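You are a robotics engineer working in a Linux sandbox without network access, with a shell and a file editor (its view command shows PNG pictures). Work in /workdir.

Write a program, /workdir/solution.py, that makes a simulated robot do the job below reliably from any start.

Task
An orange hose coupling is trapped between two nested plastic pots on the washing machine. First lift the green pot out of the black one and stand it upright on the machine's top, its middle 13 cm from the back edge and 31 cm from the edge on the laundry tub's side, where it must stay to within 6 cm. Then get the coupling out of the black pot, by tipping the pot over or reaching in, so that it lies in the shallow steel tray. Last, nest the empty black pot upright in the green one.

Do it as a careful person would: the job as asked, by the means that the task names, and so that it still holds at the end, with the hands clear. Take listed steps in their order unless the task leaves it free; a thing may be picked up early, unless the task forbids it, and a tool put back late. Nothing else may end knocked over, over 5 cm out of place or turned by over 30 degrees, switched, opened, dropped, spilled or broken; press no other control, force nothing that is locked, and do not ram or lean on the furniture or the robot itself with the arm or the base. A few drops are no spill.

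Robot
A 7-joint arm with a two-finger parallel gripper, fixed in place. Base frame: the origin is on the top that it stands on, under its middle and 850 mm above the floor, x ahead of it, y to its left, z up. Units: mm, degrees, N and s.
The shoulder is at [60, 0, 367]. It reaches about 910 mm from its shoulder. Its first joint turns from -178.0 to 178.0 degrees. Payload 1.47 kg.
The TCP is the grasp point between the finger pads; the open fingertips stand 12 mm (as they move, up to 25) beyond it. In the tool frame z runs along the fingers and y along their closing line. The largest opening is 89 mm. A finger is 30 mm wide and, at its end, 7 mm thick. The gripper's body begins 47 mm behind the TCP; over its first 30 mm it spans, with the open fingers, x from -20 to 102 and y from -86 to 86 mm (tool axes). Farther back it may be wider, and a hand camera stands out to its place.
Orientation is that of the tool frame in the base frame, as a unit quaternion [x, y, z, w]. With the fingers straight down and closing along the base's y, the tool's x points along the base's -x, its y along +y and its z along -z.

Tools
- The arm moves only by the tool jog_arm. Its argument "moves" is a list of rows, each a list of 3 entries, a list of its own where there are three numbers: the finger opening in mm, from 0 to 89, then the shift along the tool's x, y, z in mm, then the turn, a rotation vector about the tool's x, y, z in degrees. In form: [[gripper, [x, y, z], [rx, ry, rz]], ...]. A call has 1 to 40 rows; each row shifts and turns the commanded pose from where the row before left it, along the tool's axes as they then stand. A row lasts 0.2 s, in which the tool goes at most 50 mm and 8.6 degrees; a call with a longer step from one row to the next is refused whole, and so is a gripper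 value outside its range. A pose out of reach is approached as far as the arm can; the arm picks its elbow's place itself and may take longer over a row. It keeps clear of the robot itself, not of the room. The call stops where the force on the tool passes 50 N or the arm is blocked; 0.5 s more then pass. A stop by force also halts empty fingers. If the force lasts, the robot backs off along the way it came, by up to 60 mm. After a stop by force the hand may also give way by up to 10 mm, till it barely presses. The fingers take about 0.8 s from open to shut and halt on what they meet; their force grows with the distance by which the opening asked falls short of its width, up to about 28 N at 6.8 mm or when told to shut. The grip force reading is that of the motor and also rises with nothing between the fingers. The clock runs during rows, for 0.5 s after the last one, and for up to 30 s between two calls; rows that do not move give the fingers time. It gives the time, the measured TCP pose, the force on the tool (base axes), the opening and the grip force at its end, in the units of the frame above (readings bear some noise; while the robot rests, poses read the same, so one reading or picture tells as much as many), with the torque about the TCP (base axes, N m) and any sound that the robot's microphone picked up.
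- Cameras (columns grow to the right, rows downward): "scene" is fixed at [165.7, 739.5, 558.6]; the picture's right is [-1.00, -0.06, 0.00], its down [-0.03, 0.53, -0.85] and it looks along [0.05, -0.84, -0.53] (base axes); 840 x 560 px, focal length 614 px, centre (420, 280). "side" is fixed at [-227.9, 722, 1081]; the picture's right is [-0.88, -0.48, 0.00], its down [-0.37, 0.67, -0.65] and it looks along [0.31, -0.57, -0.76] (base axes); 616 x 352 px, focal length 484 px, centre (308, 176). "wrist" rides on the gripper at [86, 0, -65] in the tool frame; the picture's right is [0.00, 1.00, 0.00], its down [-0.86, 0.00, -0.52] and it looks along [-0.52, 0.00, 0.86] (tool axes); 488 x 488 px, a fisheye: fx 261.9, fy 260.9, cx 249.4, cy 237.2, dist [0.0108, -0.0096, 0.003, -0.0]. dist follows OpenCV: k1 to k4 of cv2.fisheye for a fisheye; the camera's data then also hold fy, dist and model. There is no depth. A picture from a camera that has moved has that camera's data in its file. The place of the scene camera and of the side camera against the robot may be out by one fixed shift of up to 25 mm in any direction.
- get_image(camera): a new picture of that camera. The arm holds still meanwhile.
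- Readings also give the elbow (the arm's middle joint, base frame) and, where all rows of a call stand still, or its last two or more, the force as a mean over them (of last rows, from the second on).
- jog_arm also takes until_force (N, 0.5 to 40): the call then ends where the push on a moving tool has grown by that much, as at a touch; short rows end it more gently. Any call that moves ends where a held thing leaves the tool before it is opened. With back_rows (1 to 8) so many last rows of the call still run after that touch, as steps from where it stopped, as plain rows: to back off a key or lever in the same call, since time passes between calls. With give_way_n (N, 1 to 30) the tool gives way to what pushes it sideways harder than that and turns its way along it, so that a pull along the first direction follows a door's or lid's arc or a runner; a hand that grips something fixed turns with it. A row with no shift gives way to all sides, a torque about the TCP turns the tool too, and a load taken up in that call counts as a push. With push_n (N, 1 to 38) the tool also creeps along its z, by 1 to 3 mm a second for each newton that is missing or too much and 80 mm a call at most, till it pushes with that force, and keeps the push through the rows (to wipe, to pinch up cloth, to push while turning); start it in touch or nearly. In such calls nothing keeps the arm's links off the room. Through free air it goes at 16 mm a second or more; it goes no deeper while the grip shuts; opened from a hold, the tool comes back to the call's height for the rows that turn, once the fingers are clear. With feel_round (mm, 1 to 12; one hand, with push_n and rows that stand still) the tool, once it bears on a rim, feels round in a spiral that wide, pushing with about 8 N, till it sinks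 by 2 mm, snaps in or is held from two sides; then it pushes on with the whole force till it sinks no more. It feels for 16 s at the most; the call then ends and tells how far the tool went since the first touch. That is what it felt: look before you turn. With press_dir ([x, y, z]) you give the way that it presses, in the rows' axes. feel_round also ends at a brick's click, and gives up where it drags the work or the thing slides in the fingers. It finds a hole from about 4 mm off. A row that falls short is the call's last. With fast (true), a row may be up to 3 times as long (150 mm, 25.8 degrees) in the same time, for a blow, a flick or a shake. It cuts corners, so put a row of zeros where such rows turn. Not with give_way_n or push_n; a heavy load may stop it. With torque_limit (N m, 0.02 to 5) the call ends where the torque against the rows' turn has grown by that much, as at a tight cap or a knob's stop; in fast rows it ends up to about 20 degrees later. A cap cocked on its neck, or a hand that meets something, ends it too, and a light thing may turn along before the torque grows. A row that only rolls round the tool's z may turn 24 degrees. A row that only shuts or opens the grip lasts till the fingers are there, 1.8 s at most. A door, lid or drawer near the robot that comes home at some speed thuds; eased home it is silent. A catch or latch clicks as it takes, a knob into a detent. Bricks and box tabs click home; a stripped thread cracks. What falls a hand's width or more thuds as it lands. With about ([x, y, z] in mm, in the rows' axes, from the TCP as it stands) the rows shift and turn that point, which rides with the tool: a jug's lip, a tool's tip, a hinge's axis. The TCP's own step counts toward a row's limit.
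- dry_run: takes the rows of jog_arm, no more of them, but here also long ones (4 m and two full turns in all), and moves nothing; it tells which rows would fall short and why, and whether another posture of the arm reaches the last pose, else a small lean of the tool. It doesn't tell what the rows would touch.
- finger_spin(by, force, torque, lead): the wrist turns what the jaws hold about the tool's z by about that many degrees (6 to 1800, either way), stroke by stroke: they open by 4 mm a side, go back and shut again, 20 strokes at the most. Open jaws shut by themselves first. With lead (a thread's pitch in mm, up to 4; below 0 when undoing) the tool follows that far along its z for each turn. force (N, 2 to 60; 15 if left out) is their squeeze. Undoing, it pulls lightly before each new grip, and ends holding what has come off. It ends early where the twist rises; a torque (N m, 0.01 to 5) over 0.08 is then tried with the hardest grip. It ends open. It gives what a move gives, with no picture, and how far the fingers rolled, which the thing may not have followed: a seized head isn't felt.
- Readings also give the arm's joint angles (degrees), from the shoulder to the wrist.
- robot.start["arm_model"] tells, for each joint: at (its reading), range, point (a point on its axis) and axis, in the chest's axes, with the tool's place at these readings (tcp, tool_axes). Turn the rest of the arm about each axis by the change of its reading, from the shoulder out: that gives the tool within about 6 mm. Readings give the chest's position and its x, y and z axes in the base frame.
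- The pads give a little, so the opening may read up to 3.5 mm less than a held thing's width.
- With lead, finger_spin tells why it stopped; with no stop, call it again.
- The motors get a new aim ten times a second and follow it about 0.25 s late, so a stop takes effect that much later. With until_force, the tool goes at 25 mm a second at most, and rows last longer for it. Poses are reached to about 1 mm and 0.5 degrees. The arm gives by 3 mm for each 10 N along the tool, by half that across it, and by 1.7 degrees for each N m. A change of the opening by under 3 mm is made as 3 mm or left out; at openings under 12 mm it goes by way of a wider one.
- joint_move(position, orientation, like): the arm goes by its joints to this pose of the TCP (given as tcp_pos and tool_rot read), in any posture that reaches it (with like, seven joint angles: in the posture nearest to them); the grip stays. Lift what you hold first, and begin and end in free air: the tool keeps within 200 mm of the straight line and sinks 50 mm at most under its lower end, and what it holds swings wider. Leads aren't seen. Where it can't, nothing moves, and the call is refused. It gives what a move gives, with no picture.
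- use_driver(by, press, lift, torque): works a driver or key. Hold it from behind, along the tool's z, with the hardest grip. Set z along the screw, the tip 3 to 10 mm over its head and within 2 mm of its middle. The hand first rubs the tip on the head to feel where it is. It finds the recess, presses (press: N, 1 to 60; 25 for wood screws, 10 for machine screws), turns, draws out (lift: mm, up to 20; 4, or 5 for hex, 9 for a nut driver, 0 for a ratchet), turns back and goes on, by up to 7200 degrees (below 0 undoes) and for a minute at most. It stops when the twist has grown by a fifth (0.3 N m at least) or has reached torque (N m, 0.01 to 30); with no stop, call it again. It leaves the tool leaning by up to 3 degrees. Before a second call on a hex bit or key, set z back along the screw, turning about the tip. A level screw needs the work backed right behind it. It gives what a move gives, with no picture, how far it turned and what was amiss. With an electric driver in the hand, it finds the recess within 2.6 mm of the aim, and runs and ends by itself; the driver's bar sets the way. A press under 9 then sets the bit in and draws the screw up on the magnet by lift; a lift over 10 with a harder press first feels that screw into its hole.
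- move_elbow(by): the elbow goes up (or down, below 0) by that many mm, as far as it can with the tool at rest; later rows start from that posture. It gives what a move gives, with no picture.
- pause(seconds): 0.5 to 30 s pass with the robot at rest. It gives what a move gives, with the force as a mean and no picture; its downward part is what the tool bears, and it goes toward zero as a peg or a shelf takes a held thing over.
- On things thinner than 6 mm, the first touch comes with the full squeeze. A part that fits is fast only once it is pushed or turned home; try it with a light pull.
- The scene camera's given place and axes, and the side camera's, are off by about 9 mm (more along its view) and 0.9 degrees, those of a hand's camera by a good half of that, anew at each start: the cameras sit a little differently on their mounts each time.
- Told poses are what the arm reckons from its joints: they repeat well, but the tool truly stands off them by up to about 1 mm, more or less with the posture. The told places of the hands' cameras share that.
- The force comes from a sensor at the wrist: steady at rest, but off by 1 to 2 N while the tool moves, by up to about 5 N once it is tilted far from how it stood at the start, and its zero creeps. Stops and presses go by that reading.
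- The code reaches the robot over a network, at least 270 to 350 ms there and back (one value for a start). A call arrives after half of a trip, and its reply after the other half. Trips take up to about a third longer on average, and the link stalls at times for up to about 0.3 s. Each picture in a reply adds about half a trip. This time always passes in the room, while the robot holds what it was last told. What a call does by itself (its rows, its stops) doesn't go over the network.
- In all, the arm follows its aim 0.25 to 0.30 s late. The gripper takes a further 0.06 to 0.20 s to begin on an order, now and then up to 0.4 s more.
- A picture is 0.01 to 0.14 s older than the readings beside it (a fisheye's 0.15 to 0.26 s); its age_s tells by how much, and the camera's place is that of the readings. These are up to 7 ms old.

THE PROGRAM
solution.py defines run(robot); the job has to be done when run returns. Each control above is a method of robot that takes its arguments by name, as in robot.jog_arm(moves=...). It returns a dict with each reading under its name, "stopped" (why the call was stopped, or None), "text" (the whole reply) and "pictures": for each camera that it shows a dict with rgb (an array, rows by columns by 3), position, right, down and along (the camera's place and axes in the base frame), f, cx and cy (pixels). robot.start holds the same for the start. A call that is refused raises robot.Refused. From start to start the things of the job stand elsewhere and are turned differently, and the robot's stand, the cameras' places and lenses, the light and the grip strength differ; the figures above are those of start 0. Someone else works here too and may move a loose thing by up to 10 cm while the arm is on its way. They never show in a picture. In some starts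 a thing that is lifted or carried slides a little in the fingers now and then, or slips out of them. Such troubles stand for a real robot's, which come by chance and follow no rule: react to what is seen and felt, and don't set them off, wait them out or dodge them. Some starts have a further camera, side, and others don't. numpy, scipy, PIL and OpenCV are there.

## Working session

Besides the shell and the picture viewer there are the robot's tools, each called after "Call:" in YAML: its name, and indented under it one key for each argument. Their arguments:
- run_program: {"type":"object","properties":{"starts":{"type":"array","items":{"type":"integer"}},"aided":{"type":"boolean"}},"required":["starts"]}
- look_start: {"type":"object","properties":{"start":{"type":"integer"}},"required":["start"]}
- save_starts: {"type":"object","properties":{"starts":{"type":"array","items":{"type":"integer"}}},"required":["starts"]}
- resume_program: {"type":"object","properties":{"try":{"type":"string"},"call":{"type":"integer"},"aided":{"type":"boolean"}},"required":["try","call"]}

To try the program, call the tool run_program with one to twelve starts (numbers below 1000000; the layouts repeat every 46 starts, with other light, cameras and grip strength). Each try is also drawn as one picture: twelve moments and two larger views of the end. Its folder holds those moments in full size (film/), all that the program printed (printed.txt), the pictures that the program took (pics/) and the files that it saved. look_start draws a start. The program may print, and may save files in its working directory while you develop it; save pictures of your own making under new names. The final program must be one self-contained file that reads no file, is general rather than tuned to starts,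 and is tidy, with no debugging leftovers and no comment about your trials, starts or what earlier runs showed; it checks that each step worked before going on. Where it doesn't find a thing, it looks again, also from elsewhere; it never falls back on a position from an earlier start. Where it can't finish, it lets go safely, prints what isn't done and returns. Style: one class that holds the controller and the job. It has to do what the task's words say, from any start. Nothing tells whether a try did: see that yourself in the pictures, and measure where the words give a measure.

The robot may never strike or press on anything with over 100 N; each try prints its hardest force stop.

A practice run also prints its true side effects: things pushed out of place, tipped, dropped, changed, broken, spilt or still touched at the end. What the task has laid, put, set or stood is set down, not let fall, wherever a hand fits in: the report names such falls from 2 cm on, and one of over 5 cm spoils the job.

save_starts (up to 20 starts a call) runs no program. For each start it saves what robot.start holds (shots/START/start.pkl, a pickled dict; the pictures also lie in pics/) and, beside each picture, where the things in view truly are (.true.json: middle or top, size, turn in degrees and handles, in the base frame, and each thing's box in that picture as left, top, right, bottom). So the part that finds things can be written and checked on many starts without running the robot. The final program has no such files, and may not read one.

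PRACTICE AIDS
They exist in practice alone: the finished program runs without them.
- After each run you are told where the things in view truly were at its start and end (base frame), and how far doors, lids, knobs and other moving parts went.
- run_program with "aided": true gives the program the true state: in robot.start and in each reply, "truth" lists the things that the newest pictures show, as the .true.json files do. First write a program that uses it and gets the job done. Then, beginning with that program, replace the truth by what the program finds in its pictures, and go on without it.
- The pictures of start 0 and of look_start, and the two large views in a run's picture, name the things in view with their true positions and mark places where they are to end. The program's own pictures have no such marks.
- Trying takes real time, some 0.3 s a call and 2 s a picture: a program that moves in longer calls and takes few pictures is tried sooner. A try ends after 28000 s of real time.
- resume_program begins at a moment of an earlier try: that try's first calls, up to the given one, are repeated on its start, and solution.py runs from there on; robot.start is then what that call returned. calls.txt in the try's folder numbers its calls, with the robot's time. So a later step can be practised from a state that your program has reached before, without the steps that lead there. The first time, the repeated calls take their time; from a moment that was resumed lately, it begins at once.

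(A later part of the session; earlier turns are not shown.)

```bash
        for overview in [None] + self.overviews:
            if overview is not None:
                self.travel(at_height(overview, 260) if self.holding() else overview)
                found = find(self.look())
                if found is None:
                    continue
                near = found.middle
            for _ in range(3):
                found = find(self.look_down_on(near, z, twist))
                if found is None:
                    break
                if apart(found.middle, near) < 25:
                    return found
                near = found.middle
        return None

    def see_pot(self, view, colour, middle=None, half=330):
        """Note where an upright pot is, if the view shows it."""
        heights = (POT_HEIGHT, STACKED_RIM if colour == "green" else NESTED_RIM)
        rim = find_rim(view, colour, self.top.middle if middle is None else middle, half, heights)
        if rim is None or within_top(self.top, rim.centre) < 0:
            return None
        self.note_pot(colour, rim.centre)
        return self.pots[colour]

    def note_pot(self, colour, rim):
        """Note an upright pot, and the other one too if the rim's height shows that it stands in that."""
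        self.pots[colour] = pot_at(rim)
        if rim[2] > POT_HEIGHT + 20:
            self.pots["black" if colour == "green" else "green"] = pot_at(np.r_[rim[:2], POT_HEIGHT])

    def see_fallen_pot(self, view, colour):
        for obstacle in filter(None, (STAND[0], self.sponge)):
            view = without(view, corners(obstacle))
        pot = find_fallen_pot(view, colour, self.top)
        self.pots[colour] = pot or self.pots[colour]
        return pot

    def seek_pot(self, colour):
        z = max(self.pots[colour].origin[2], POT_HEIGHT) + (115 if self.holding() else 70)
        pot = self.search(lambda view: self.see_pot(view, colour) or self.see_fallen_pot(view, colour),
                          self.pots[colour].middle, z)
        if pot is None:
            raise RuntimeError(f"the {colour} pot is nowhere to be seen")
        return pot

    def see_tray(self, view):
        """Note where the tray, its nuts and the sponge are, if the view shows them; returns the tray."""
        for pot in self.free_pots().values():
            view = without(view, pot.points)
        self.sponge = find_sponge(view, self.top) or self.sponge
        tray = find_tray(view, self.top.middle, 320)
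        if tray:
            self.tray, tray.nuts = tray, find_nuts(view, tray)
        return tray

    # ------------------------------------------------------------ where everything is

    def survey(self):
        way = self.leave_start()
        views, stack = [], None
        for change in (0, -40, 30, -60, 60):
            pose = SHOULDER + 250 * unit(way + change) + 410 * UP, down(way + change)
            if self.top and self.clearance(self.swept_points(pose)) < 15 or not self.travel(pose):
                continue
            self.overviews.append(pose)
            views.append(self.look())
            self.top = find_top(views)
            stack = find_rim(views[-1], "green", SHOULDER, 480, [STACKED_RIM]) or stack
            if len(views) > 1 and self.top and stack:
                break
        else:
            raise RuntimeError("the stacked pots or the machine's edges were not found")
        self.calibrate(stack.centre)
        views = [remounted(view, self.mount) for view in views]
        self.top = find_top(views) or self.top
        for view in views:
            self.see_tray(view)

    def leave_start(self):
        """Bring the hand to a good posture over the pots, as the fixed cameras show them; returns their bearing."""
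        score, rim = max((peak(*rim_scores(make_view(picture), "green", SHOULDER, STACKED_RIM, 480))
                          for picture in self.robot.start["pictures"].values()), key=first)
        way = bearing(rim if score > 0.4 else self.aim[0])
        if self.aim[0][2] < 300:
            outward = max(0, 220 - apart(self.aim[0], SHOULDER)) * unit(bearing(self.aim[0]))
            self.follow([at_height(shifted(self.aim, outward), 310)])
        pose = SHOULDER + 250 * unit(way) + 410 * UP, down(way)
        self.follow(arc(self.aim, pose, twist=-self.reading["joint angles"][6])[1:])
        self.swing_to(pose)
        self.set_opening(89)
        return way

    def calibrate(self, rim):
        """Find how the hand camera really sits, from several views of the green pot's rim."""
        for _ in range(3):
            views, centres = [], []
            for outward, z, twist, tilt in ((0, 330, -65, 0), (0, 215, -65, 0), (40, 225, 0, -25), (0, 215, 65, 0)):
                self.note_pot("green", np.r_[rim[:2], STACKED_RIM])
                way, radius = bearing(rim), max(apart(rim, SHOULDER) + outward, 240)
                self.travel((SHOULDER + radius * unit(way) + z * UP, down(way + twist, tilt)))
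                view = self.look()
                found = find_rim(view, "green", self.top.middle, 330, [STACKED_RIM])
                if found:
                    rim = found.centre
                    views.append(view)
                    centres.append(rim)
            if len(views) >= 3:
                mount, centre, share = fit_mount(views, centres)
                if share > 0.55:
                    self.mount = mount
                    self.note_pot("green", centre)
                    return
        raise RuntimeError("the views of the green pot do not agree")

    # ------------------------------------------------------------ the pots

    @property
    def goal(self):
        offset = [GOAL_FROM_TUB_SIDE - TOP_SIZE[0] / 2, TOP_SIZE[1] / 2 - GOAL_FROM_BACK, 0]
        return self.top.middle + self.top.axes @ offset

    def at_goal(self, pot, height):
        return pot.upright and apart(pot.origin, self.goal) < 40 and abs(pot.origin[2] - height) < 8

    def stand_green_pot(self):
        for _ in range(8):
            if self.pick_pot("green"):
                self.stand_pot(self.goal, 30)
            if self.at_goal(self.seek_pot("green"), POT_HEIGHT):
                return
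        raise RuntimeError("the green pot would not stay in the fingers or at its place")

    def nest_black_pot(self):
        for _ in range(8):
            black = self.seek_pot("black")
            if self.at_goal(black, NESTED_RIM):
                return
            if self.pick_pot("black"):
                self.put_in_green_pot()
            if self.holding():
                self.stand_pot(self.goal + 200 * unit(heading_of(black.middle - self.goal)), 300)
                if not self.at_goal(self.seek_pot("green"), POT_HEIGHT):
                    self.stand_green_pot()
        raise RuntimeError("the black pot would not go into the green one")

    def put_in_green_pot(self):
        """Lower the held black pot into the green one, provided that this stands at its place."""
        for _ in range(3):
            green = self.seek_pot("green")
            if not self.holding() or not self.at_goal(green, POT_HEIGHT):
                return
            if self.set_pot_down(np.r_[green.origin[:2], NESTED_RIM], 82, ["green"]) or not self.holding():
                return

    def pinch_pose(self, pot, colour):
        """The hand's pose that pinches a pot's wall at the rim (at its top, if the pot lies); or None."""
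        if pot.upright:
            frames = [(cost, down(heading)) for cost, heading in self.headings(pot.origin)]
        else:
            frames = [(0, down(heading_of(pot.axis) + 90, 0, tilt_of(pot.axis)))]
        options = []
        for cost, square in frames:
            axes = square @ turn([-POT_TAPER, 0, 0])
            position = pot.origin - PINCH_RADIUS * square[:, 1] + (PINCH_DEPTH[colour] - finger_reach(0)) * axes[:, 2]
            options.append((cost, (position, axes)))
        return self.choose(options, [colour] + [name for name, other in self.pots.items() if apart(other.middle, pot.middle) < 25])

    def pick_pot(self, colour):
        """Pinch a pot's wall and lift it a little; True if it is then held."""
        self.set_opening(36)
        for _ in range(4):
            pot = self.pots[colour]
            pose = self.pinch_pose(pot, colour)
            if pose is None and not pot.upright:
                self.turn_fallen_pot(colour)
            if pose is None or not self.travel(shifted(pose, -55 * pose[1][:, 2])):
                return False
            if pot.upright and not self.see_pot(self.look(), colour, pot.origin, 130):
                return False
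            if np.linalg.norm(self.pots[colour].origin - pot.origin) < 3:
                return self.take(colour, pot, pose, (2.5, 16))
        return False

    def turn_fallen_pot(self, colour):
        """Take a fallen pot round its body and lay it where its rim can be pinched."""
        pot = self.pots[colour]
        self.set_opening(89)
        place, way = pot.origin - 62 * pot.axis + 11 * UP, heading_of(pot.axis)
        pose = self.choose([(0, (place, down(way + 180))), (40, (place, down(way)))], [colour])
        if pose is None:
            raise RuntimeError(f"the {colour} pot has fallen where the hand has no room")
        if not self.travel(shifted(pose, 75 * UP)) or not self.take(colour, pot, pose, (52, 84)):
            return
        for place, swing in product(self.places_near(pot.middle, 200, 75)[::5], (30, 0, -30, -60)):
            spin = frame(bearing(place) + swing - way)
            laid, moved = place + pot.middle[2] * UP, pose[0] - pot.middle
            target = self.choose([(0, (laid + spin @ moved, spin @ pose[1]))])
            if target is not None and self.pinch_pose(pot_at(laid + spin @ (pot.origin - pot.middle), spin @ pot.axis), colour):
                break
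        else:
            raise RuntimeError(f"there is no room to stand the fallen {colour} pot up")
        if self.travel(shifted(target, 28 * UP)):
            self.touch(shifted(target, -8 * UP), 3)
        if self.holding():
            self.pots[colour] = pot_at(*self.held_pose())
            self.let_go()

    def see_held_pot(self):
        """Look how the pot sits in the fingers; returns the view."""
        view = self.look()
        rim = fit_held_pot(view.with_load, self.pose[1], *self.held_pose())
        if rim.share > 0.4:
            self.note_hold(self.held.name, pot_at(rim.centre, rim.axis))
        return view

    def pot_pose(self, rim, headings, skip):
        """The hand's pose that has the held pot upright with its rim at a place, or None."""
        options = []
        for cost, heading in headings:
            axes = down(heading, 0, -POT_TAPER)
            axes = righting(axes @ self.held.axis) @ axes
            options.append((cost, (rim - axes @ self.held.origin, axes)))
        return self.choose(options, skip, wanted=25)

    def set_pot_down(self, rim, above, skip=()):
        """Carry the held pot over a place and lower it there; True if it then stands with its rim at that place."""
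        pose = self.pot_pose(rim, self.headings(rim), skip)
        if pose is None or not self.travel(shifted(pose, above * UP)) or not self.holding():
            return False
        self.see_tray(self.see_held_pot())
        pose = self.pot_pose(rim, [(0, camera_heading(pose[1]))], skip)
        if pose is None or not self.follow([shifted(pose, above * UP)], 10):
            return False
        lowest = shifted(pose, -14 * UP)
        short = self.touch(lowest, 3)
        if short > 27 and self.holding():
            short = self.touch(lowest, 4)
        if not self.holding():
            return False
        if not 2 < short < 36:
            self.follow([shifted(pose, above * UP)], 10)
            return False
        self.pots[self.held.name] = pot_at(rim)
        self.release(30, -60 * self.aim[1][:, 2])
        return True

    def stand_pot(self, near, within):
        """Stand the held pot on the top, near a point."""
        for attempt in range(5):
            places = self.places_near(near, within, RIM_OUT + 12)[5 * (attempt // 2):]
            if len(places) == 0:
                raise RuntimeError(f"there is no room to stand the {self.held.name} pot")
            if self.set_pot_down(places[0] + POT_HEIGHT * UP, 32) or not self.holding():
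                return
        raise RuntimeError(f"the {self.held.name} pot meets something before it stands")

    # ------------------------------------------------------------ the coupling

    def see_coupling(self, view):
        """Note the coupling's pose and what it rests on, if the view shows it."""
        region = self.top.middle + rectangle(TOP_SIZE + 20, self.top.yaw, 50)[0]
        fits = []
        for level in (0.28, 0.45):
            outline = orange_outline(view, region, level)
            if outline is None:
                break
            rough = onto_plane(view, outline.mean(0), 20)
            floor, place = 0.0, "top"
            if apart(rough, self.pots["black"].middle) < 30:
                floor, place = POT_FLOOR, "pot"
            elif self.tray and within_tray(self.tray, rough) > 0:
                floor, place = TRAY_FLOOR, "tray"
            fits.append(fit_coupling(view, outline, floor))
            fits[-1].place = place
            if fits[-1].misfit < 2.5:
                break
        if not fits:
            return None
        self.coupling = min(fits, key=lambda fit: fit.misfit)
        return self.coupling

    def seek_coupling(self):
        def find(view):
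            self.see_pot(view, "black")
            self.see_tray(view)
            return self.see_coupling(view)

        coupling = self.search(find, (self.coupling or self.pots["black"]).middle, 150)
        if coupling is None:
            raise RuntimeError("the coupling is nowhere to be seen")
        return coupling

    def lay_coupling(self):
        for _ in range(10):
            coupling = self.seek_coupling()
            if coupling.place == "tray" and not coupling.upright:
                return
            if coupling.place == "pot" and not coupling.upright:
                self.pour_coupling()
            elif self.pick_coupling(coupling):
                self.put_in_tray()
        raise RuntimeError("the coupling would not stay in the fingers or in the tray")

    def pick_coupling(self, coupling):
        """Take the coupling from above, by its neck if it stands and by its base if it lies; True if it is then held."""
        in_pot, pot = coupling.place == "pot", self.pots["black"]
        if coupling.upright:
            place, widths = coupling.origin + 55 * UP, (13, 31)
            if in_pot:
                offset = (place - pot.origin) * FLAT
                place = place - offset * max(0.5, 1 - 3 / max(np.linalg.norm(offset), 3))
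            options = [(cost, (place, down(heading))) for cost, heading in self.headings(place)]
        else:
            place, widths = coupling.origin + 11 * coupling.axis + 14 * UP, (24, 38)
            options = [(abs(wrap(heading - bearing(place))), (place, down(heading)))
                       for heading in heading_of(coupling.axis) + np.array([0, 180])]
        self.set_opening(34 if coupling.upright else 46)
        pose = self.choose(options, ["tray"] + ["black"] * in_pot)
        if pose is None:
            raise RuntimeError("the coupling is where the hand has no room")
        if not self.travel(shifted(pose, 80 * UP)):
            return False
        view = self.look()
        if in_pot:
            seen = self.see_pot(view, "black", pot.origin, 130)
            still_there = seen and apart(seen.middle, pot.middle) < 4
        else:
            seen = self.see_coupling(view)
            still_there = seen and apart(seen.middle, coupling.middle) < 7
        return bool(still_there) and self.take("coupling", coupling, pose, widths)

    def tray_pose(self):
        """The hand's pose that has the held coupling on the freest part of the tray's floor, tilted past its balance."""
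        tray, held, options = self.tray, self.held, []
        by_neck = held.axis[2] < -0.7
        if by_neck:  # the neck tapers, so a narrower grip tells how far the coupling has slid
            foot, axis = self.held_pose()
            self.note_hold("coupling", coupling_at(foot - axis * (held.width - self.reading["grip_width"]) / NECK_TAPER, axis))
            held = self.held
        spots = tray.middle + np.array(list(product(range(-54, 55, 2), range(-38, 39, 2), [0]))) @ frame(tray.yaw).T
        fingers = np.concatenate([finger_points(held.width + 8, side) for side in (-1, 1)])
        for side, skew in product((0, 90, 180, 270), (-12, -6, 0, 6, 12)):
            axes = down(tray.yaw + side + skew, 53 * by_neck) @ frame(-45 * by_neck)
            points, way = held.points @ axes.T, unit(heading_of(axes @ held.axis))
            under = UP - (axes @ held.axis) * (axes @ held.axis)[2]
            edge = axes @ held.origin - COUPLING[0, 0] * under / np.linalg.norm(under)
            offset = -edge * FLAT + (TRAY_FLOOR - points[:, 2].min()) * UP
            low = [point for point in offset + np.r_[points, fingers @ axes.T] if point[2] < TRAY_HEIGHT + 8]
            room = np.minimum(7.0, within_tray(tray, spots[:, None] + low).min(1))
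            for along, radius in ((4, 16), (17, 16), (30, 9), (42, 7)):
                room = np.min([room, within_tray(tray, spots + along * way) - radius]
                              + [apart(spots + along * way, nut) - radius - NUT_RADIUS for nut in tray.nuts], 0)
            best = np.argmax(room - 0.001 * apart(spots, tray.middle))
            options.append((0.1 * abs(skew) + 8 * by_neck * (side % 180 > 0) - room[best], (spots[best] + offset, axes)))
        return self.choose(options, ["tray"], wanted=8)

    def put_in_tray(self):
        """Lay the held coupling in the tray."""
        for _ in range(4):
            tray = self.search(self.see_tray, (self.tray or self.top).middle, 115, twist=-75)
            pose = self.tray_pose() if tray and self.holding() else None
            if pose is not None and self.travel(shifted(pose, 42 * UP)) and shows_tray(self.look(), tray) and self.holding():
                pose = self.tray_pose() or pose
                if self.follow([shifted(pose, 42 * UP), shifted(pose, 28 * UP)], 15):
                    self.touch(shifted(pose, -10 * UP), 2.5)
                self.say("down", (self.pose[0] - pose[0]).round(1), ((pose[0] - tray.middle) @ frame(tray.yaw)).round())
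                if self.holding() and self.pose[0][2] - pose[0][2] < 14:
                    self.coupling = coupling_at(*self.held_pose())
                    self.release(self.reading["grip_width"] + 8, 30 * (UP - self.aim[1][:, 2]))
            if not self.holding():
                return
        raise RuntimeError("the coupling could not be set down in the tray")

    def pour_coupling(self):
        """Tip the black pot over the tray, for a coupling that lies in it too low for the fingers."""
        source = self.pots["black"].middle
        if not self.pick_pot("black"):
            return
        tray = self.search(self.see_tray, (self.tray or self.top).middle, 140, twist=75)
        if tray and self.holding():
            lip = self.held.origin + RIM_OUT * np.cross(self.held.axis, [1, 0, 0])

            def tipped(heading, lean):
                axes = down(heading, 0, lean)
                pose = (tray.middle + 25 * unit(heading + 90) - axes @ lip) * FLAT, axes
                return at_height(pose, TRAY_HEIGHT + 5 - self.swept_points(pose)[:, 2].min())

            last = self.choose([(abs(skew), tipped(tray.yaw + side + skew, 100))
                                for side, skew in product((90, 270), (-30, -15, 0, 15, 30))], ["tray"])
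            if last is None:
                raise RuntimeError("there is no room to tip the black pot over the tray")
            path = [tipped(heading_of(last[1][:, 0]), lean) for lean in np.linspace(-POT_TAPER, 100, 28)]
            if self.travel(path[0]) and self.follow(path):
                self.reading = self.robot.pause(seconds=1.5)
                self.follow(path[::-1])
                self.coupling = coupling_at(tray.middle)
        if self.holding():
            self.stand_pot(source, 300)


def run(robot):
    PotJob(robot).run()
E
python - <<'E'
import sys; sys.path.insert(0,'/workdir/dev')
from ed import Ed
a=Ed('a_geo.py')
a.rep("from scipy.optimize import least_squares","from scipy.ndimage import maximum_filter1d\nfrom scipy.optimize import least_squares, minimize")
a.rep("POT_TAPER, PINCH_RADIUS = 11.0, 41.5\n","POT_TAPER, POT_LYING = 11.0, 80.0  # its wall against its axis; its axis against the vertical when it lies\nPINCH_RADIUS, PINCH_DEPTH = 41.5, {\"green\": 28.0, \"black\": 21.0}\n")
a.rep('''def righting(axis):''','''def camera_heading(axes):
    return heading_of(axes[:, 1]) + 90 if abs(axes[2, 1]) < 0.7 else heading_of(axes[:, 0])


def twist_of(pose):
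    """The camera's heading against the arm's bearing."""
    return wrap(camera_heading(pose[1]) - bearing(pose[0]))


def shifted(pose, shift):
    return pose[0] + shift, pose[1]


def at_height(pose, z):
    return pose[0] * FLAT + z * UP, pose[1]


def arc(start, end, twist=0.0):
    """Poses from one to another round the robot's column; twist is about what the wrist has at the outset."""
    ends = np.array([np.r_[bearing(position), apart(position, SHOULDER), position[2], twist_of((position, axes)),
                           turn_between(down(camera_heading(axes)), axes)] for position, axes in (start, end)])
    ends[0, 3] = twist + wrap(ends[0, 3] - twist)
    count = int(np.max(np.abs(ends[1] - ends[0]) / [5, 25, 40, 7, 7, 7, 7])) + 1
    return [(SHOULDER + unit(way) * radius + z * UP, down(way + spin) @ turn(slant))
            for way, radius, z, spin, *slant in np.linspace(*ends, count + 1)]


def righting(axis):''')
a.rep('''def shifted(pose, shift):
    return pose[0] + shift, pose[1]


def arm_pose''','def arm_pose')
a.rep('''    return Record(centre=np.array(centre, float) * FLAT, heights=heights, half=np.divide(size, 2),
                  axes=frame(yaw), radius=radius)
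''','''    return Record(middle=np.array(middle, float) * FLAT, heights=heights, half=np.divide(size, 2),
                  axes=frame(yaw), radius=radius)


def corners(obstacle):
    x, y = obstacle.half + obstacle.radius
    return obstacle.middle + np.array(list(product((-x, x), (-y, y), obstacle.heights))) @ obstacle.axes.T
''')
a.rep("def block(centre,","def block(middle,"); a.rep("obstacle.centre","obstacle.middle")
a.cut("def pot_points(","def finger_reach(",'''def pot_at(rim, axis=UP):
    """A pot, its origin being the centre of its rim."""
    ring = circle(axis, AROUND[::5])
    points = np.r_[rim + RIM_OUT * ring, rim - 14 * axis + RIM_OUT * ring, rim - POT_HEIGHT * axis + POT_FOOT * ring]
    return Record(origin=rim, axis=axis, middle=rim - POT_HEIGHT / 2 * axis, upright=axis[2] > 0.7, points=points)


def coupling_at(foot, axis=UP):
    """The coupling, its origin being the centre of its wide end."""
    ring = circle(axis, AROUND[::5])
    points = np.concatenate([foot + height * axis + radius * ring for radius, height in COUPLING])
    return Record(origin=foot, axis=axis, middle=foot + 20 * axis, upright=axis[2] > 0.7, points=points)


def resting(thing_at, middle, axis, floor):
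    """A pot or the coupling with its middle over a point and its lowest part on a floor."""
    thing = thing_at(np.zeros(3), axis)
    return thing_at((middle - thing.middle) * FLAT + (floor - thing.points[:, 2].min()) * UP, axis)


''')
a.save()
b=Ed('b_see.py')
b.rep("Record(centre=centre, yaw=yaw, axes=frame(yaw), score=score)","Record(middle=centre, yaw=yaw, axes=frame(yaw))")
b.rep("Record(centre=centre * FLAT, yaw=yaw, score=score)","Record(middle=centre * FLAT, yaw=yaw)")
b.s=b.s.replace("tray.centre","tray.middle").replace("top.centre","top.middle")
b.rep("def orange_outline(view, region):","def orange_outline(view, region, level):")
b.rep("orange > 0.28 * nearby","orange > level * nearby")
b.cut("def coupling_misfit(",None,'''def fit_coupling(view, outline, floor):
    """The coupling, standing or lying on a floor, that best fills an outline."""
    middle = onto_plane(view, (outline.min(0) + outline.max(0)) / 2, floor + 17)
    ways = unit(AROUND[::5])[:, :2].T
    extent, scale = (outline @ ways).max(0) + 0.3, np.linalg.norm(middle - view.position) / view.focal[0]

    def fit(heading, tilt):
        def posed(x):
            return resting(coupling_at, x, leaning(x[2], tilt), floor)

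        result = least_squares(lambda x: ((project(view, posed(x).points) @ ways).max(0) - extent) * scale,
                               np.r_[middle[:2], heading + 360], loss="soft_l1", f_scale=0.7)
        return Record(**vars(posed(result.x)), misfit=np.abs(result.fun).mean())

    return min([fit(0, 0)] + [fit(h, COUPLING_LYING) for h in range(0, 360, 90)], key=lambda each: each.misfit)
''')
b.rep('''# ---------------------------------------------------------------- finding the top,''','''def find_fallen_pot(view, colour, top):
    """A pot that lies on its side on the top, or None."""
    plan = plan_view(view, top.middle, 40.0, 370, 4.0)
    tint = POT_TINT[colour](plan.rgb) * plan.seen
    cells = np.array(list(product(range(-56, 57, 4), range(-60, 61, 4), [0.0])))
    beyond = np.maximum(np.abs(cells[:, 0]) - POT_HEIGHT / 2, np.abs(cells[:, 1]) - 38 - 0.23 * cells[:, 0])

    def spot(heading):
        inside, outside = (mean_along(plan, tint, cells[part] @ frame(heading).T) for part in (beyond < 0, beyond > 4))
        return *peak(plan, (inside - outside) * (within_top(top, plan.points) > 0)), heading

    _, middle, heading = max(map(spot, np.arange(0.0, 360, 15)), key=first)
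    shown = POT_TINT[colour](view.rgb) * view.free

    def posed(x):
        return resting(pot_at, x, leaning(x[2], POT_LYING), 0.0)

    def mismatch(x):
        drawn = silhouette(view, posed(x).points)
        around = cv2.dilate(drawn, np.ones((15, 15)))
        return 1 - (shown * drawn).sum() / max((drawn * view.free + (around - drawn) * shown).sum(), 0.7 * drawn.sum(), 1)

    guesses = [np.r_[middle[:2], heading + change] for change in (0, 120, 240)]
    best = min((minimize(mismatch, guess, method="Nelder-Mead",
                         options=dict(initial_simplex=guess + 10 * np.eye(4, 3), xatol=0.5, fatol=0.002))
                for guess in guesses), key=lambda fit: fit.fun)
    return posed(best.x) if best.fun < 0.25 else None


# ---------------------------------------------------------------- finding the top,''')
b.save()
E
python - <<'E'
s=open('/workdir/dev/hook.py').read()
i=s.index("    wrapm('see_pot'"); j=s.index("    try:\n        (DEV")
s=s[:i]+'''    wrapm('see_pot',lambda r,*a:f'{a[1]} {R(r.origin)}')
    wrapm('see_fallen_pot',lambda r,*a:f'{a[1]} {R(r.middle)} {heading_of(r.axis):.0f}')
    wrapm('see_coupling',lambda r,*a:f'{r.place} {R(r.origin+23*r.axis)} up={r.upright} {r.misfit:.1f}')
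'''+s[j:]
s=s.replace("(R(job.top.centre),job.top.yaw,round(job.top.score,2))","(R(job.top.middle),float(job.top.yaw))")
open('/workdir/dev/hook.py','w').write(s)
E
./build.sh; python -m pyflakes src/v.py 2>/dev/null; cat > /tmp/t.py <<'E'
import sys,time; sys.path.insert(0,'/workdir/dev')
from ld import *
import v as M
om=M.minimize
def mm(*a,**k):
    r=om(*a,**k); L.append(round(r.fun,2)); return r
M.minimize=mm
for run,idx in (('011_start7',(7,8,9)),('011_start0',(0,1,8,9,11,13,14,15,19,20)),('011_start9',(8,9,10,12))):
    V=load(run); t=[t for v in V for t in truth(v,'washing machine top')][0]; top=Record(middle=np.array(t['top']),yaw=t['yaw'],axes=frame(t['yaw']))
    for i in idx:
        v=without(V[i],corners(STAND[0])); out=[]
        for c in ('green','black'):
            L=[];t0=time.time(); p=find_fallen_pot(v,c,top); out.append((c[0],L,p and (p.middle.round().tolist(),round(heading_of(p.axis)))))
        print(run,i,str(out).replace('np.float32','').replace('np.float64',''),round(time.time()-t0,1))
E
python /tmp/t.py
```

```text
1262 solution.py
011_start7 7 [('g', [(0.15), (0.13), (0.17)], ([343.0, -42.0, 41.0], -11)), ('b', [(0.43), (0.37), (0.45)], None)] 0.3
011_start7 8 [('g', [(0.36), (0.37), (0.43)], None), ('b', [(0.31), (0.32), (0.32)], None)] 0.2
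011_start7 9 [('g', [(0.17), (0.21), (0.23)], ([333.0, -28.0, 41.0], 74)), ('b', [(0.34), (0.35), (0.34)], None)] 0.3
011_start0 0 [('g', [(0.36), (0.38), (0.43)], None), ('b', [(0.53), (0.53), (0.54)], None)] 0.3
011_start0 1 [('g', [(0.23), (0.31), (0.35)], ([416.0, 1.0, 41.0], -131)), ('b', [(0.54), (0.54), (0.51)], None)] 0.3
011_start0 8 [('g', [(0.23), (0.24), (0.21)], ([293.0, -174.0, 41.0], -173)), ('b', [(0.35), (0.33), (0.35)], None)] 0.3
011_start0 9 [('g', [(1.0), (1.0), (1.0)], None), ('b', [(0.17), (0.17), (0.17)], ([171.0, 243.0, 41.0], 115))] 0.3
011_start0 11 [('g', [(1.0), (1.0), (1.0)], None), ('b', [(0.44), (0.43), (0.41)], None)] 0.3
011_start0 13 [('g', [(0.99), (0.99), (0.99)], None), ('b', [(0.51), (0.53), (0.52)], None)] 0.3
011_start0 14 [('g', [(0.99), (0.99), (0.99)], None), ('b', [(0.12), (0.17), (0.16)], ([174.0, 244.0, 41.0], 122))] 0.3
011_start0 15 [('g', [(0.99), (0.99), (0.99)], None), ('b', [(0.16), (0.16), (0.16)], ([163.0, 253.0, 41.0], -7))] 0.3
011_start0 19 [('g', [(0.7), (0.81), (0.8)], None), ('b', [(0.35), (0.32), (0.33)], None)] 0.3
011_start0 20 [('g', [(1.0), (1.0), (0.98)], None), ('b', [(0.62), (0.65), (0.65)], None)] 0.3
011_start9 8 [('g', [(0.44), (0.42), (0.38)], None), ('b', [(0.51), (0.5), (0.53)], None)] 0.3
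011_start9 9 [('g', [(1.0), (1.0), (1.0)], None), ('b', [(0.18), (0.18), (0.17)], ([232.0, 197.0, 41.0], 153))] 0.3
011_start9 10 [('g', [(0.35), (0.37), (0.43)], None), ('b', [(0.29), (0.3), (0.32)], None)] 0.3
011_start9 12 [('g', [(0.25), (0.33), (0.36)], ([466.0, -56.0, 41.0], -133)), ('b', [(0.37), (0.33), (0.36)], None)] 0.3
```

```bash
cd /workdir && ls && wc -l src/*.py && cat src/a_geo.py
```

```text
build.sh
dev
pics
runs
shots
solution.py
src
src_008
src_011
start0
tool_list.py
   222 src/a_geo.py
   362 src/b_see.py
   636 src/c_job.py
  1220 src/v.py
  2440 total
"""Stand the green pot aside, lay the hose coupling in the tray, nest the black pot in the green one.

Lengths are in mm and angles in degrees, in the robot's base frame unless said otherwise.
A pose is a pair: the TCP's place and a matrix whose columns are the tool's axes.
"""
from itertools import islice, product
from types import SimpleNamespace as Record

import cv2
import numpy as np
from scipy.ndimage import maximum_filter1d
from scipy.optimize import least_squares, minimize
from scipy.spatial.transform import Rotation

UP = np.array([0.0, 0.0, 1.0])
FLAT = np.array([1.0, 1.0, 0.0])
SHOULDER = np.array([60.0, 0.0, 0.0])
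AROUND = np.arange(0.0, 360.0, 3.0)

# The top's own x points away from the laundry tub and its y to the wall.
TOP_SIZE = np.array([600.0, 550.0])
GOAL_FROM_TUB_SIDE, GOAL_FROM_BACK = 310.0, 130.0

POT_HEIGHT, RIM_OUT, RIM_IN, POT_FOOT, POT_FLOOR = 81.5, 46.4, 39.5, 28.0, 6.0
POT_TAPER, POT_LYING = 11.0, 80.0  # its wall against its axis; its axis against the vertical when it lies
PINCH_RADIUS, PINCH_DEPTH = 41.5, {"green": 28.0, "black": 21.0}
NESTED_RIM, STACKED_RIM = 106.5, 133.5
TRAY_SIZE, TRAY_HEIGHT, TRAY_FLOOR = np.array([120.0, 90.0]), 22.0, 3.0
NUT_RADIUS, NUT_TOP = 11.5, 13.0
SPONGE_TOP = 32.0
COUPLING = np.array([(15.7, 0.5), (15.7, 17.0), (11.7, 30.0), (7.6, 46.0)])  # radius, height
NECK_TAPER = 0.6  # width lost for each mm toward the tip
COUPLING_LYING = 106.0  # its axis against the vertical when it lies on its side


# ---------------------------------------------------------------- geometry

def unit(heading):
    angle = np.radians(heading)
    return np.stack([np.cos(angle), np.sin(angle), np.zeros_like(angle)], -1)


def heading_of(vector):
    return np.degrees(np.arctan2(vector[1], vector[0]))


def bearing(point):
    return heading_of(point - SHOULDER)


def wrap(angle):
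    return (angle + 180) % 360 - 180


def apart(a, b):
    return np.linalg.norm((a - b)[..., :2], axis=-1)


def first(items):
    return items[0]


def turn(vector):
    return Rotation.from_rotvec(vector, degrees=True).as_matrix()


def turn_between(start, end):
    return Rotation.from_matrix(start.T @ end).as_rotvec(degrees=True)


def frame(yaw):
    return turn(yaw * UP)


def down(heading, tilt=0.0, lean=0.0):
    """Tool axes with the fingers down and the camera toward the heading; tilt swings the fingers that way."""
    return frame(heading) @ np.diag([1, -1, -1]) @ turn([0, tilt, 0]) @ turn([lean, 0, 0])


def camera_heading(axes):
    return heading_of(axes[:, 1]) + 90 if abs(axes[2, 1]) < 0.7 else heading_of(axes[:, 0])


def twist_of(pose):
    """The camera's heading against the arm's bearing."""
    return wrap(camera_heading(pose[1]) - bearing(pose[0]))


def shifted(pose, shift):
    return pose[0] + shift, pose[1]


def at_height(pose, z):
    return pose[0] * FLAT + z * UP, pose[1]


def arc(start, end, twist=0.0):
    """Poses from one to another round the robot's column; twist is about what the wrist has at the outset."""
    ends = np.array([np.r_[bearing(position), apart(position, SHOULDER), position[2], twist_of((position, axes)),
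                           turn_between(down(camera_heading(axes)), axes)] for position, axes in (start, end)])
    ends[0, 3] = twist + wrap(ends[0, 3] - twist)
    count = int(np.max(np.abs(ends[1] - ends[0]) / [5, 25, 40, 7, 7, 7, 7])) + 1
    return [(SHOULDER + unit(way) * radius + z * UP, down(way + spin) @ turn(slant))
            for way, radius, z, spin, *slant in np.linspace(*ends, count + 1)]


def righting(axis):
    """The shortest turn that brings an axis upright."""
    return Rotation.align_vectors([UP], [axis])[0].as_matrix()


def tilt_of(axis):
    return np.degrees(np.arccos(np.clip(axis[2], -1, 1)))


def leaning(heading, tilt):
    return unit(heading) * np.sin(np.radians(tilt)) + UP * np.cos(np.radians(tilt))


def circle(axis, headings=AROUND):
    """Unit vectors all round an axis."""
    one = np.cross(axis, np.eye(3)[np.abs(axis).argmin()])
    one /= np.linalg.norm(one)
    return unit(headings)[:, :2] @ [one, np.cross(axis, one)]


def rectangle(size, yaw, spacing):
    """Points round a centred rectangle, and the headings of its outward normals."""
    points, normals = [], []
    for side in range(4):
        out, run = size[side % 2] / 2, size[1 - side % 2] / 2
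        along = np.arange(-run + spacing / 2, run, spacing)
        points.append(out * unit(yaw + 90 * side) + along[:, None] * unit(yaw + 90 * side + 90))
        normals.append(np.full(len(along), yaw + 90.0 * side))
    return np.concatenate(points), np.concatenate(normals)


def block(middle, heights, size=(0, 0), yaw=0.0, radius=0.0):
    """An upright obstacle: a box, widened all round by a radius."""
    return Record(middle=np.array(middle, float) * FLAT, heights=heights, half=np.divide(size, 2),
                  axes=frame(yaw), radius=radius)


def corners(obstacle):
    x, y = obstacle.half + obstacle.radius
    return obstacle.middle + np.array(list(product((-x, x), (-y, y), obstacle.heights))) @ obstacle.axes.T


def gap_to(obstacle, points):
    beyond = np.maximum(np.abs((points - obstacle.middle) @ obstacle.axes)[..., :2] - obstacle.half, 0)
    side = np.linalg.norm(beyond, axis=-1) - obstacle.radius
    height = np.maximum(obstacle.heights[0] - points[..., 2], points[..., 2] - obstacle.heights[1])
    return np.hypot(np.maximum(side, 0), np.maximum(height, 0)) + np.minimum(np.maximum(side, height), 0)


def pot_at(rim, axis=UP):
    """A pot, its origin being the centre of its rim."""
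    ring = circle(axis, AROUND[::5])
    points = np.r_[rim + RIM_OUT * ring, rim - 14 * axis + RIM_OUT * ring, rim - POT_HEIGHT * axis + POT_FOOT * ring]
    return Record(origin=rim, axis=axis, middle=rim - POT_HEIGHT / 2 * axis, upright=axis[2] > 0.7, points=points)


def coupling_at(foot, axis=UP):
    """The coupling, its origin being the centre of its wide end."""
    ring = circle(axis, AROUND[::5])
    points = np.concatenate([foot + height * axis + radius * ring for radius, height in COUPLING])
    return Record(origin=foot, axis=axis, middle=foot + 20 * axis, upright=axis[2] > 0.7, points=points)


def resting(thing_at, middle, axis, floor):
    """A pot or the coupling with its middle over a point and its lowest part on a floor."""
    thing = thing_at(np.zeros(3), axis)
    return thing_at((middle - thing.middle) * FLAT + (floor - thing.points[:, 2].min()) * UP, axis)


def finger_reach(opening):
    """How far the fingertips stand beyond the TCP."""
    return 25 - 13 * (opening / 89) ** 2


def finger_points(opening, side):
    half, tip = opening / 2, finger_reach(opening)
    outline = [(half, tip), (half + 7, tip), (half + 10, tip - 20), (half, tip - 40), (half + 16, tip - 40),
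               (half + 25, tip - 55), (half + 42, tip - 80)]
    return np.array([(x, side * y, z) for x in (-15, 0, 15) for y, z in outline])


def hand_points(pose, opening):
    """Points on the fingers, camera, body and wrist."""
    camera = list(product((50, 76, 102), (-24, 0, 24), (-47, -100)))
    body = [(*(radius * unit(a))[:2], z) for a in np.arange(0.0, 360, 30)
            for radius, z in ((30, -60), (50, -90), (55, -130), (55, -180), (55, -240), (55, -300))]
    return pose[0] + np.r_[finger_points(opening, -1), finger_points(opening, 1), camera, body] @ pose[1].T


def arm_pose(model, joints):
    """The tool's pose at these joint angles, with a point on each joint's axis and that axis (chest frame)."""
    axes, shift, points, directions = np.eye(3), np.zeros(3), [], []
    for at, point, axis, angle in zip(model["at"], np.array(model["point"]), np.array(model["axis"]), joints):
        points.append(axes @ point + shift)
        directions.append(axes @ axis)
        axes = axes @ turn(axis / np.linalg.norm(axis) * (angle - at))
        shift = points[-1] - axes @ point
    return axes @ model["tcp"] + shift, axes @ np.transpose(model["tool_axes"]), np.array(points), np.array(directions)


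def solve_arm(model, position, axes, guess):
    """Joint angles near the guess for a pose (chest frame), with the elbow in the arm's plane; or None."""
    joints, moving = np.array(guess, float), [0, 1, 3, 4, 5, 6]
    for _ in range(30):
        tcp, tool, points, directions = arm_pose(model, joints)
        error = np.r_[position - tcp, 300 * np.radians(tool @ turn_between(tool, axes))]
        if np.abs(error).max() < 0.5:
            return joints
        slopes = np.c_[np.cross(directions, tcp - points), 300 * directions][moving]
        step = np.degrees(np.linalg.solve(slopes @ slopes.T + 100 * np.eye(6), slopes @ error))
        joints[moving] += step / max(1, np.abs(step).max() / 15)
    return None


STAND = [block((0, 44, 0), (0, 100), (276, 348)), block(SHOULDER, (0, 440), radius=70),
         block((-110, 170, 0), (0, 1200), radius=45)]
```

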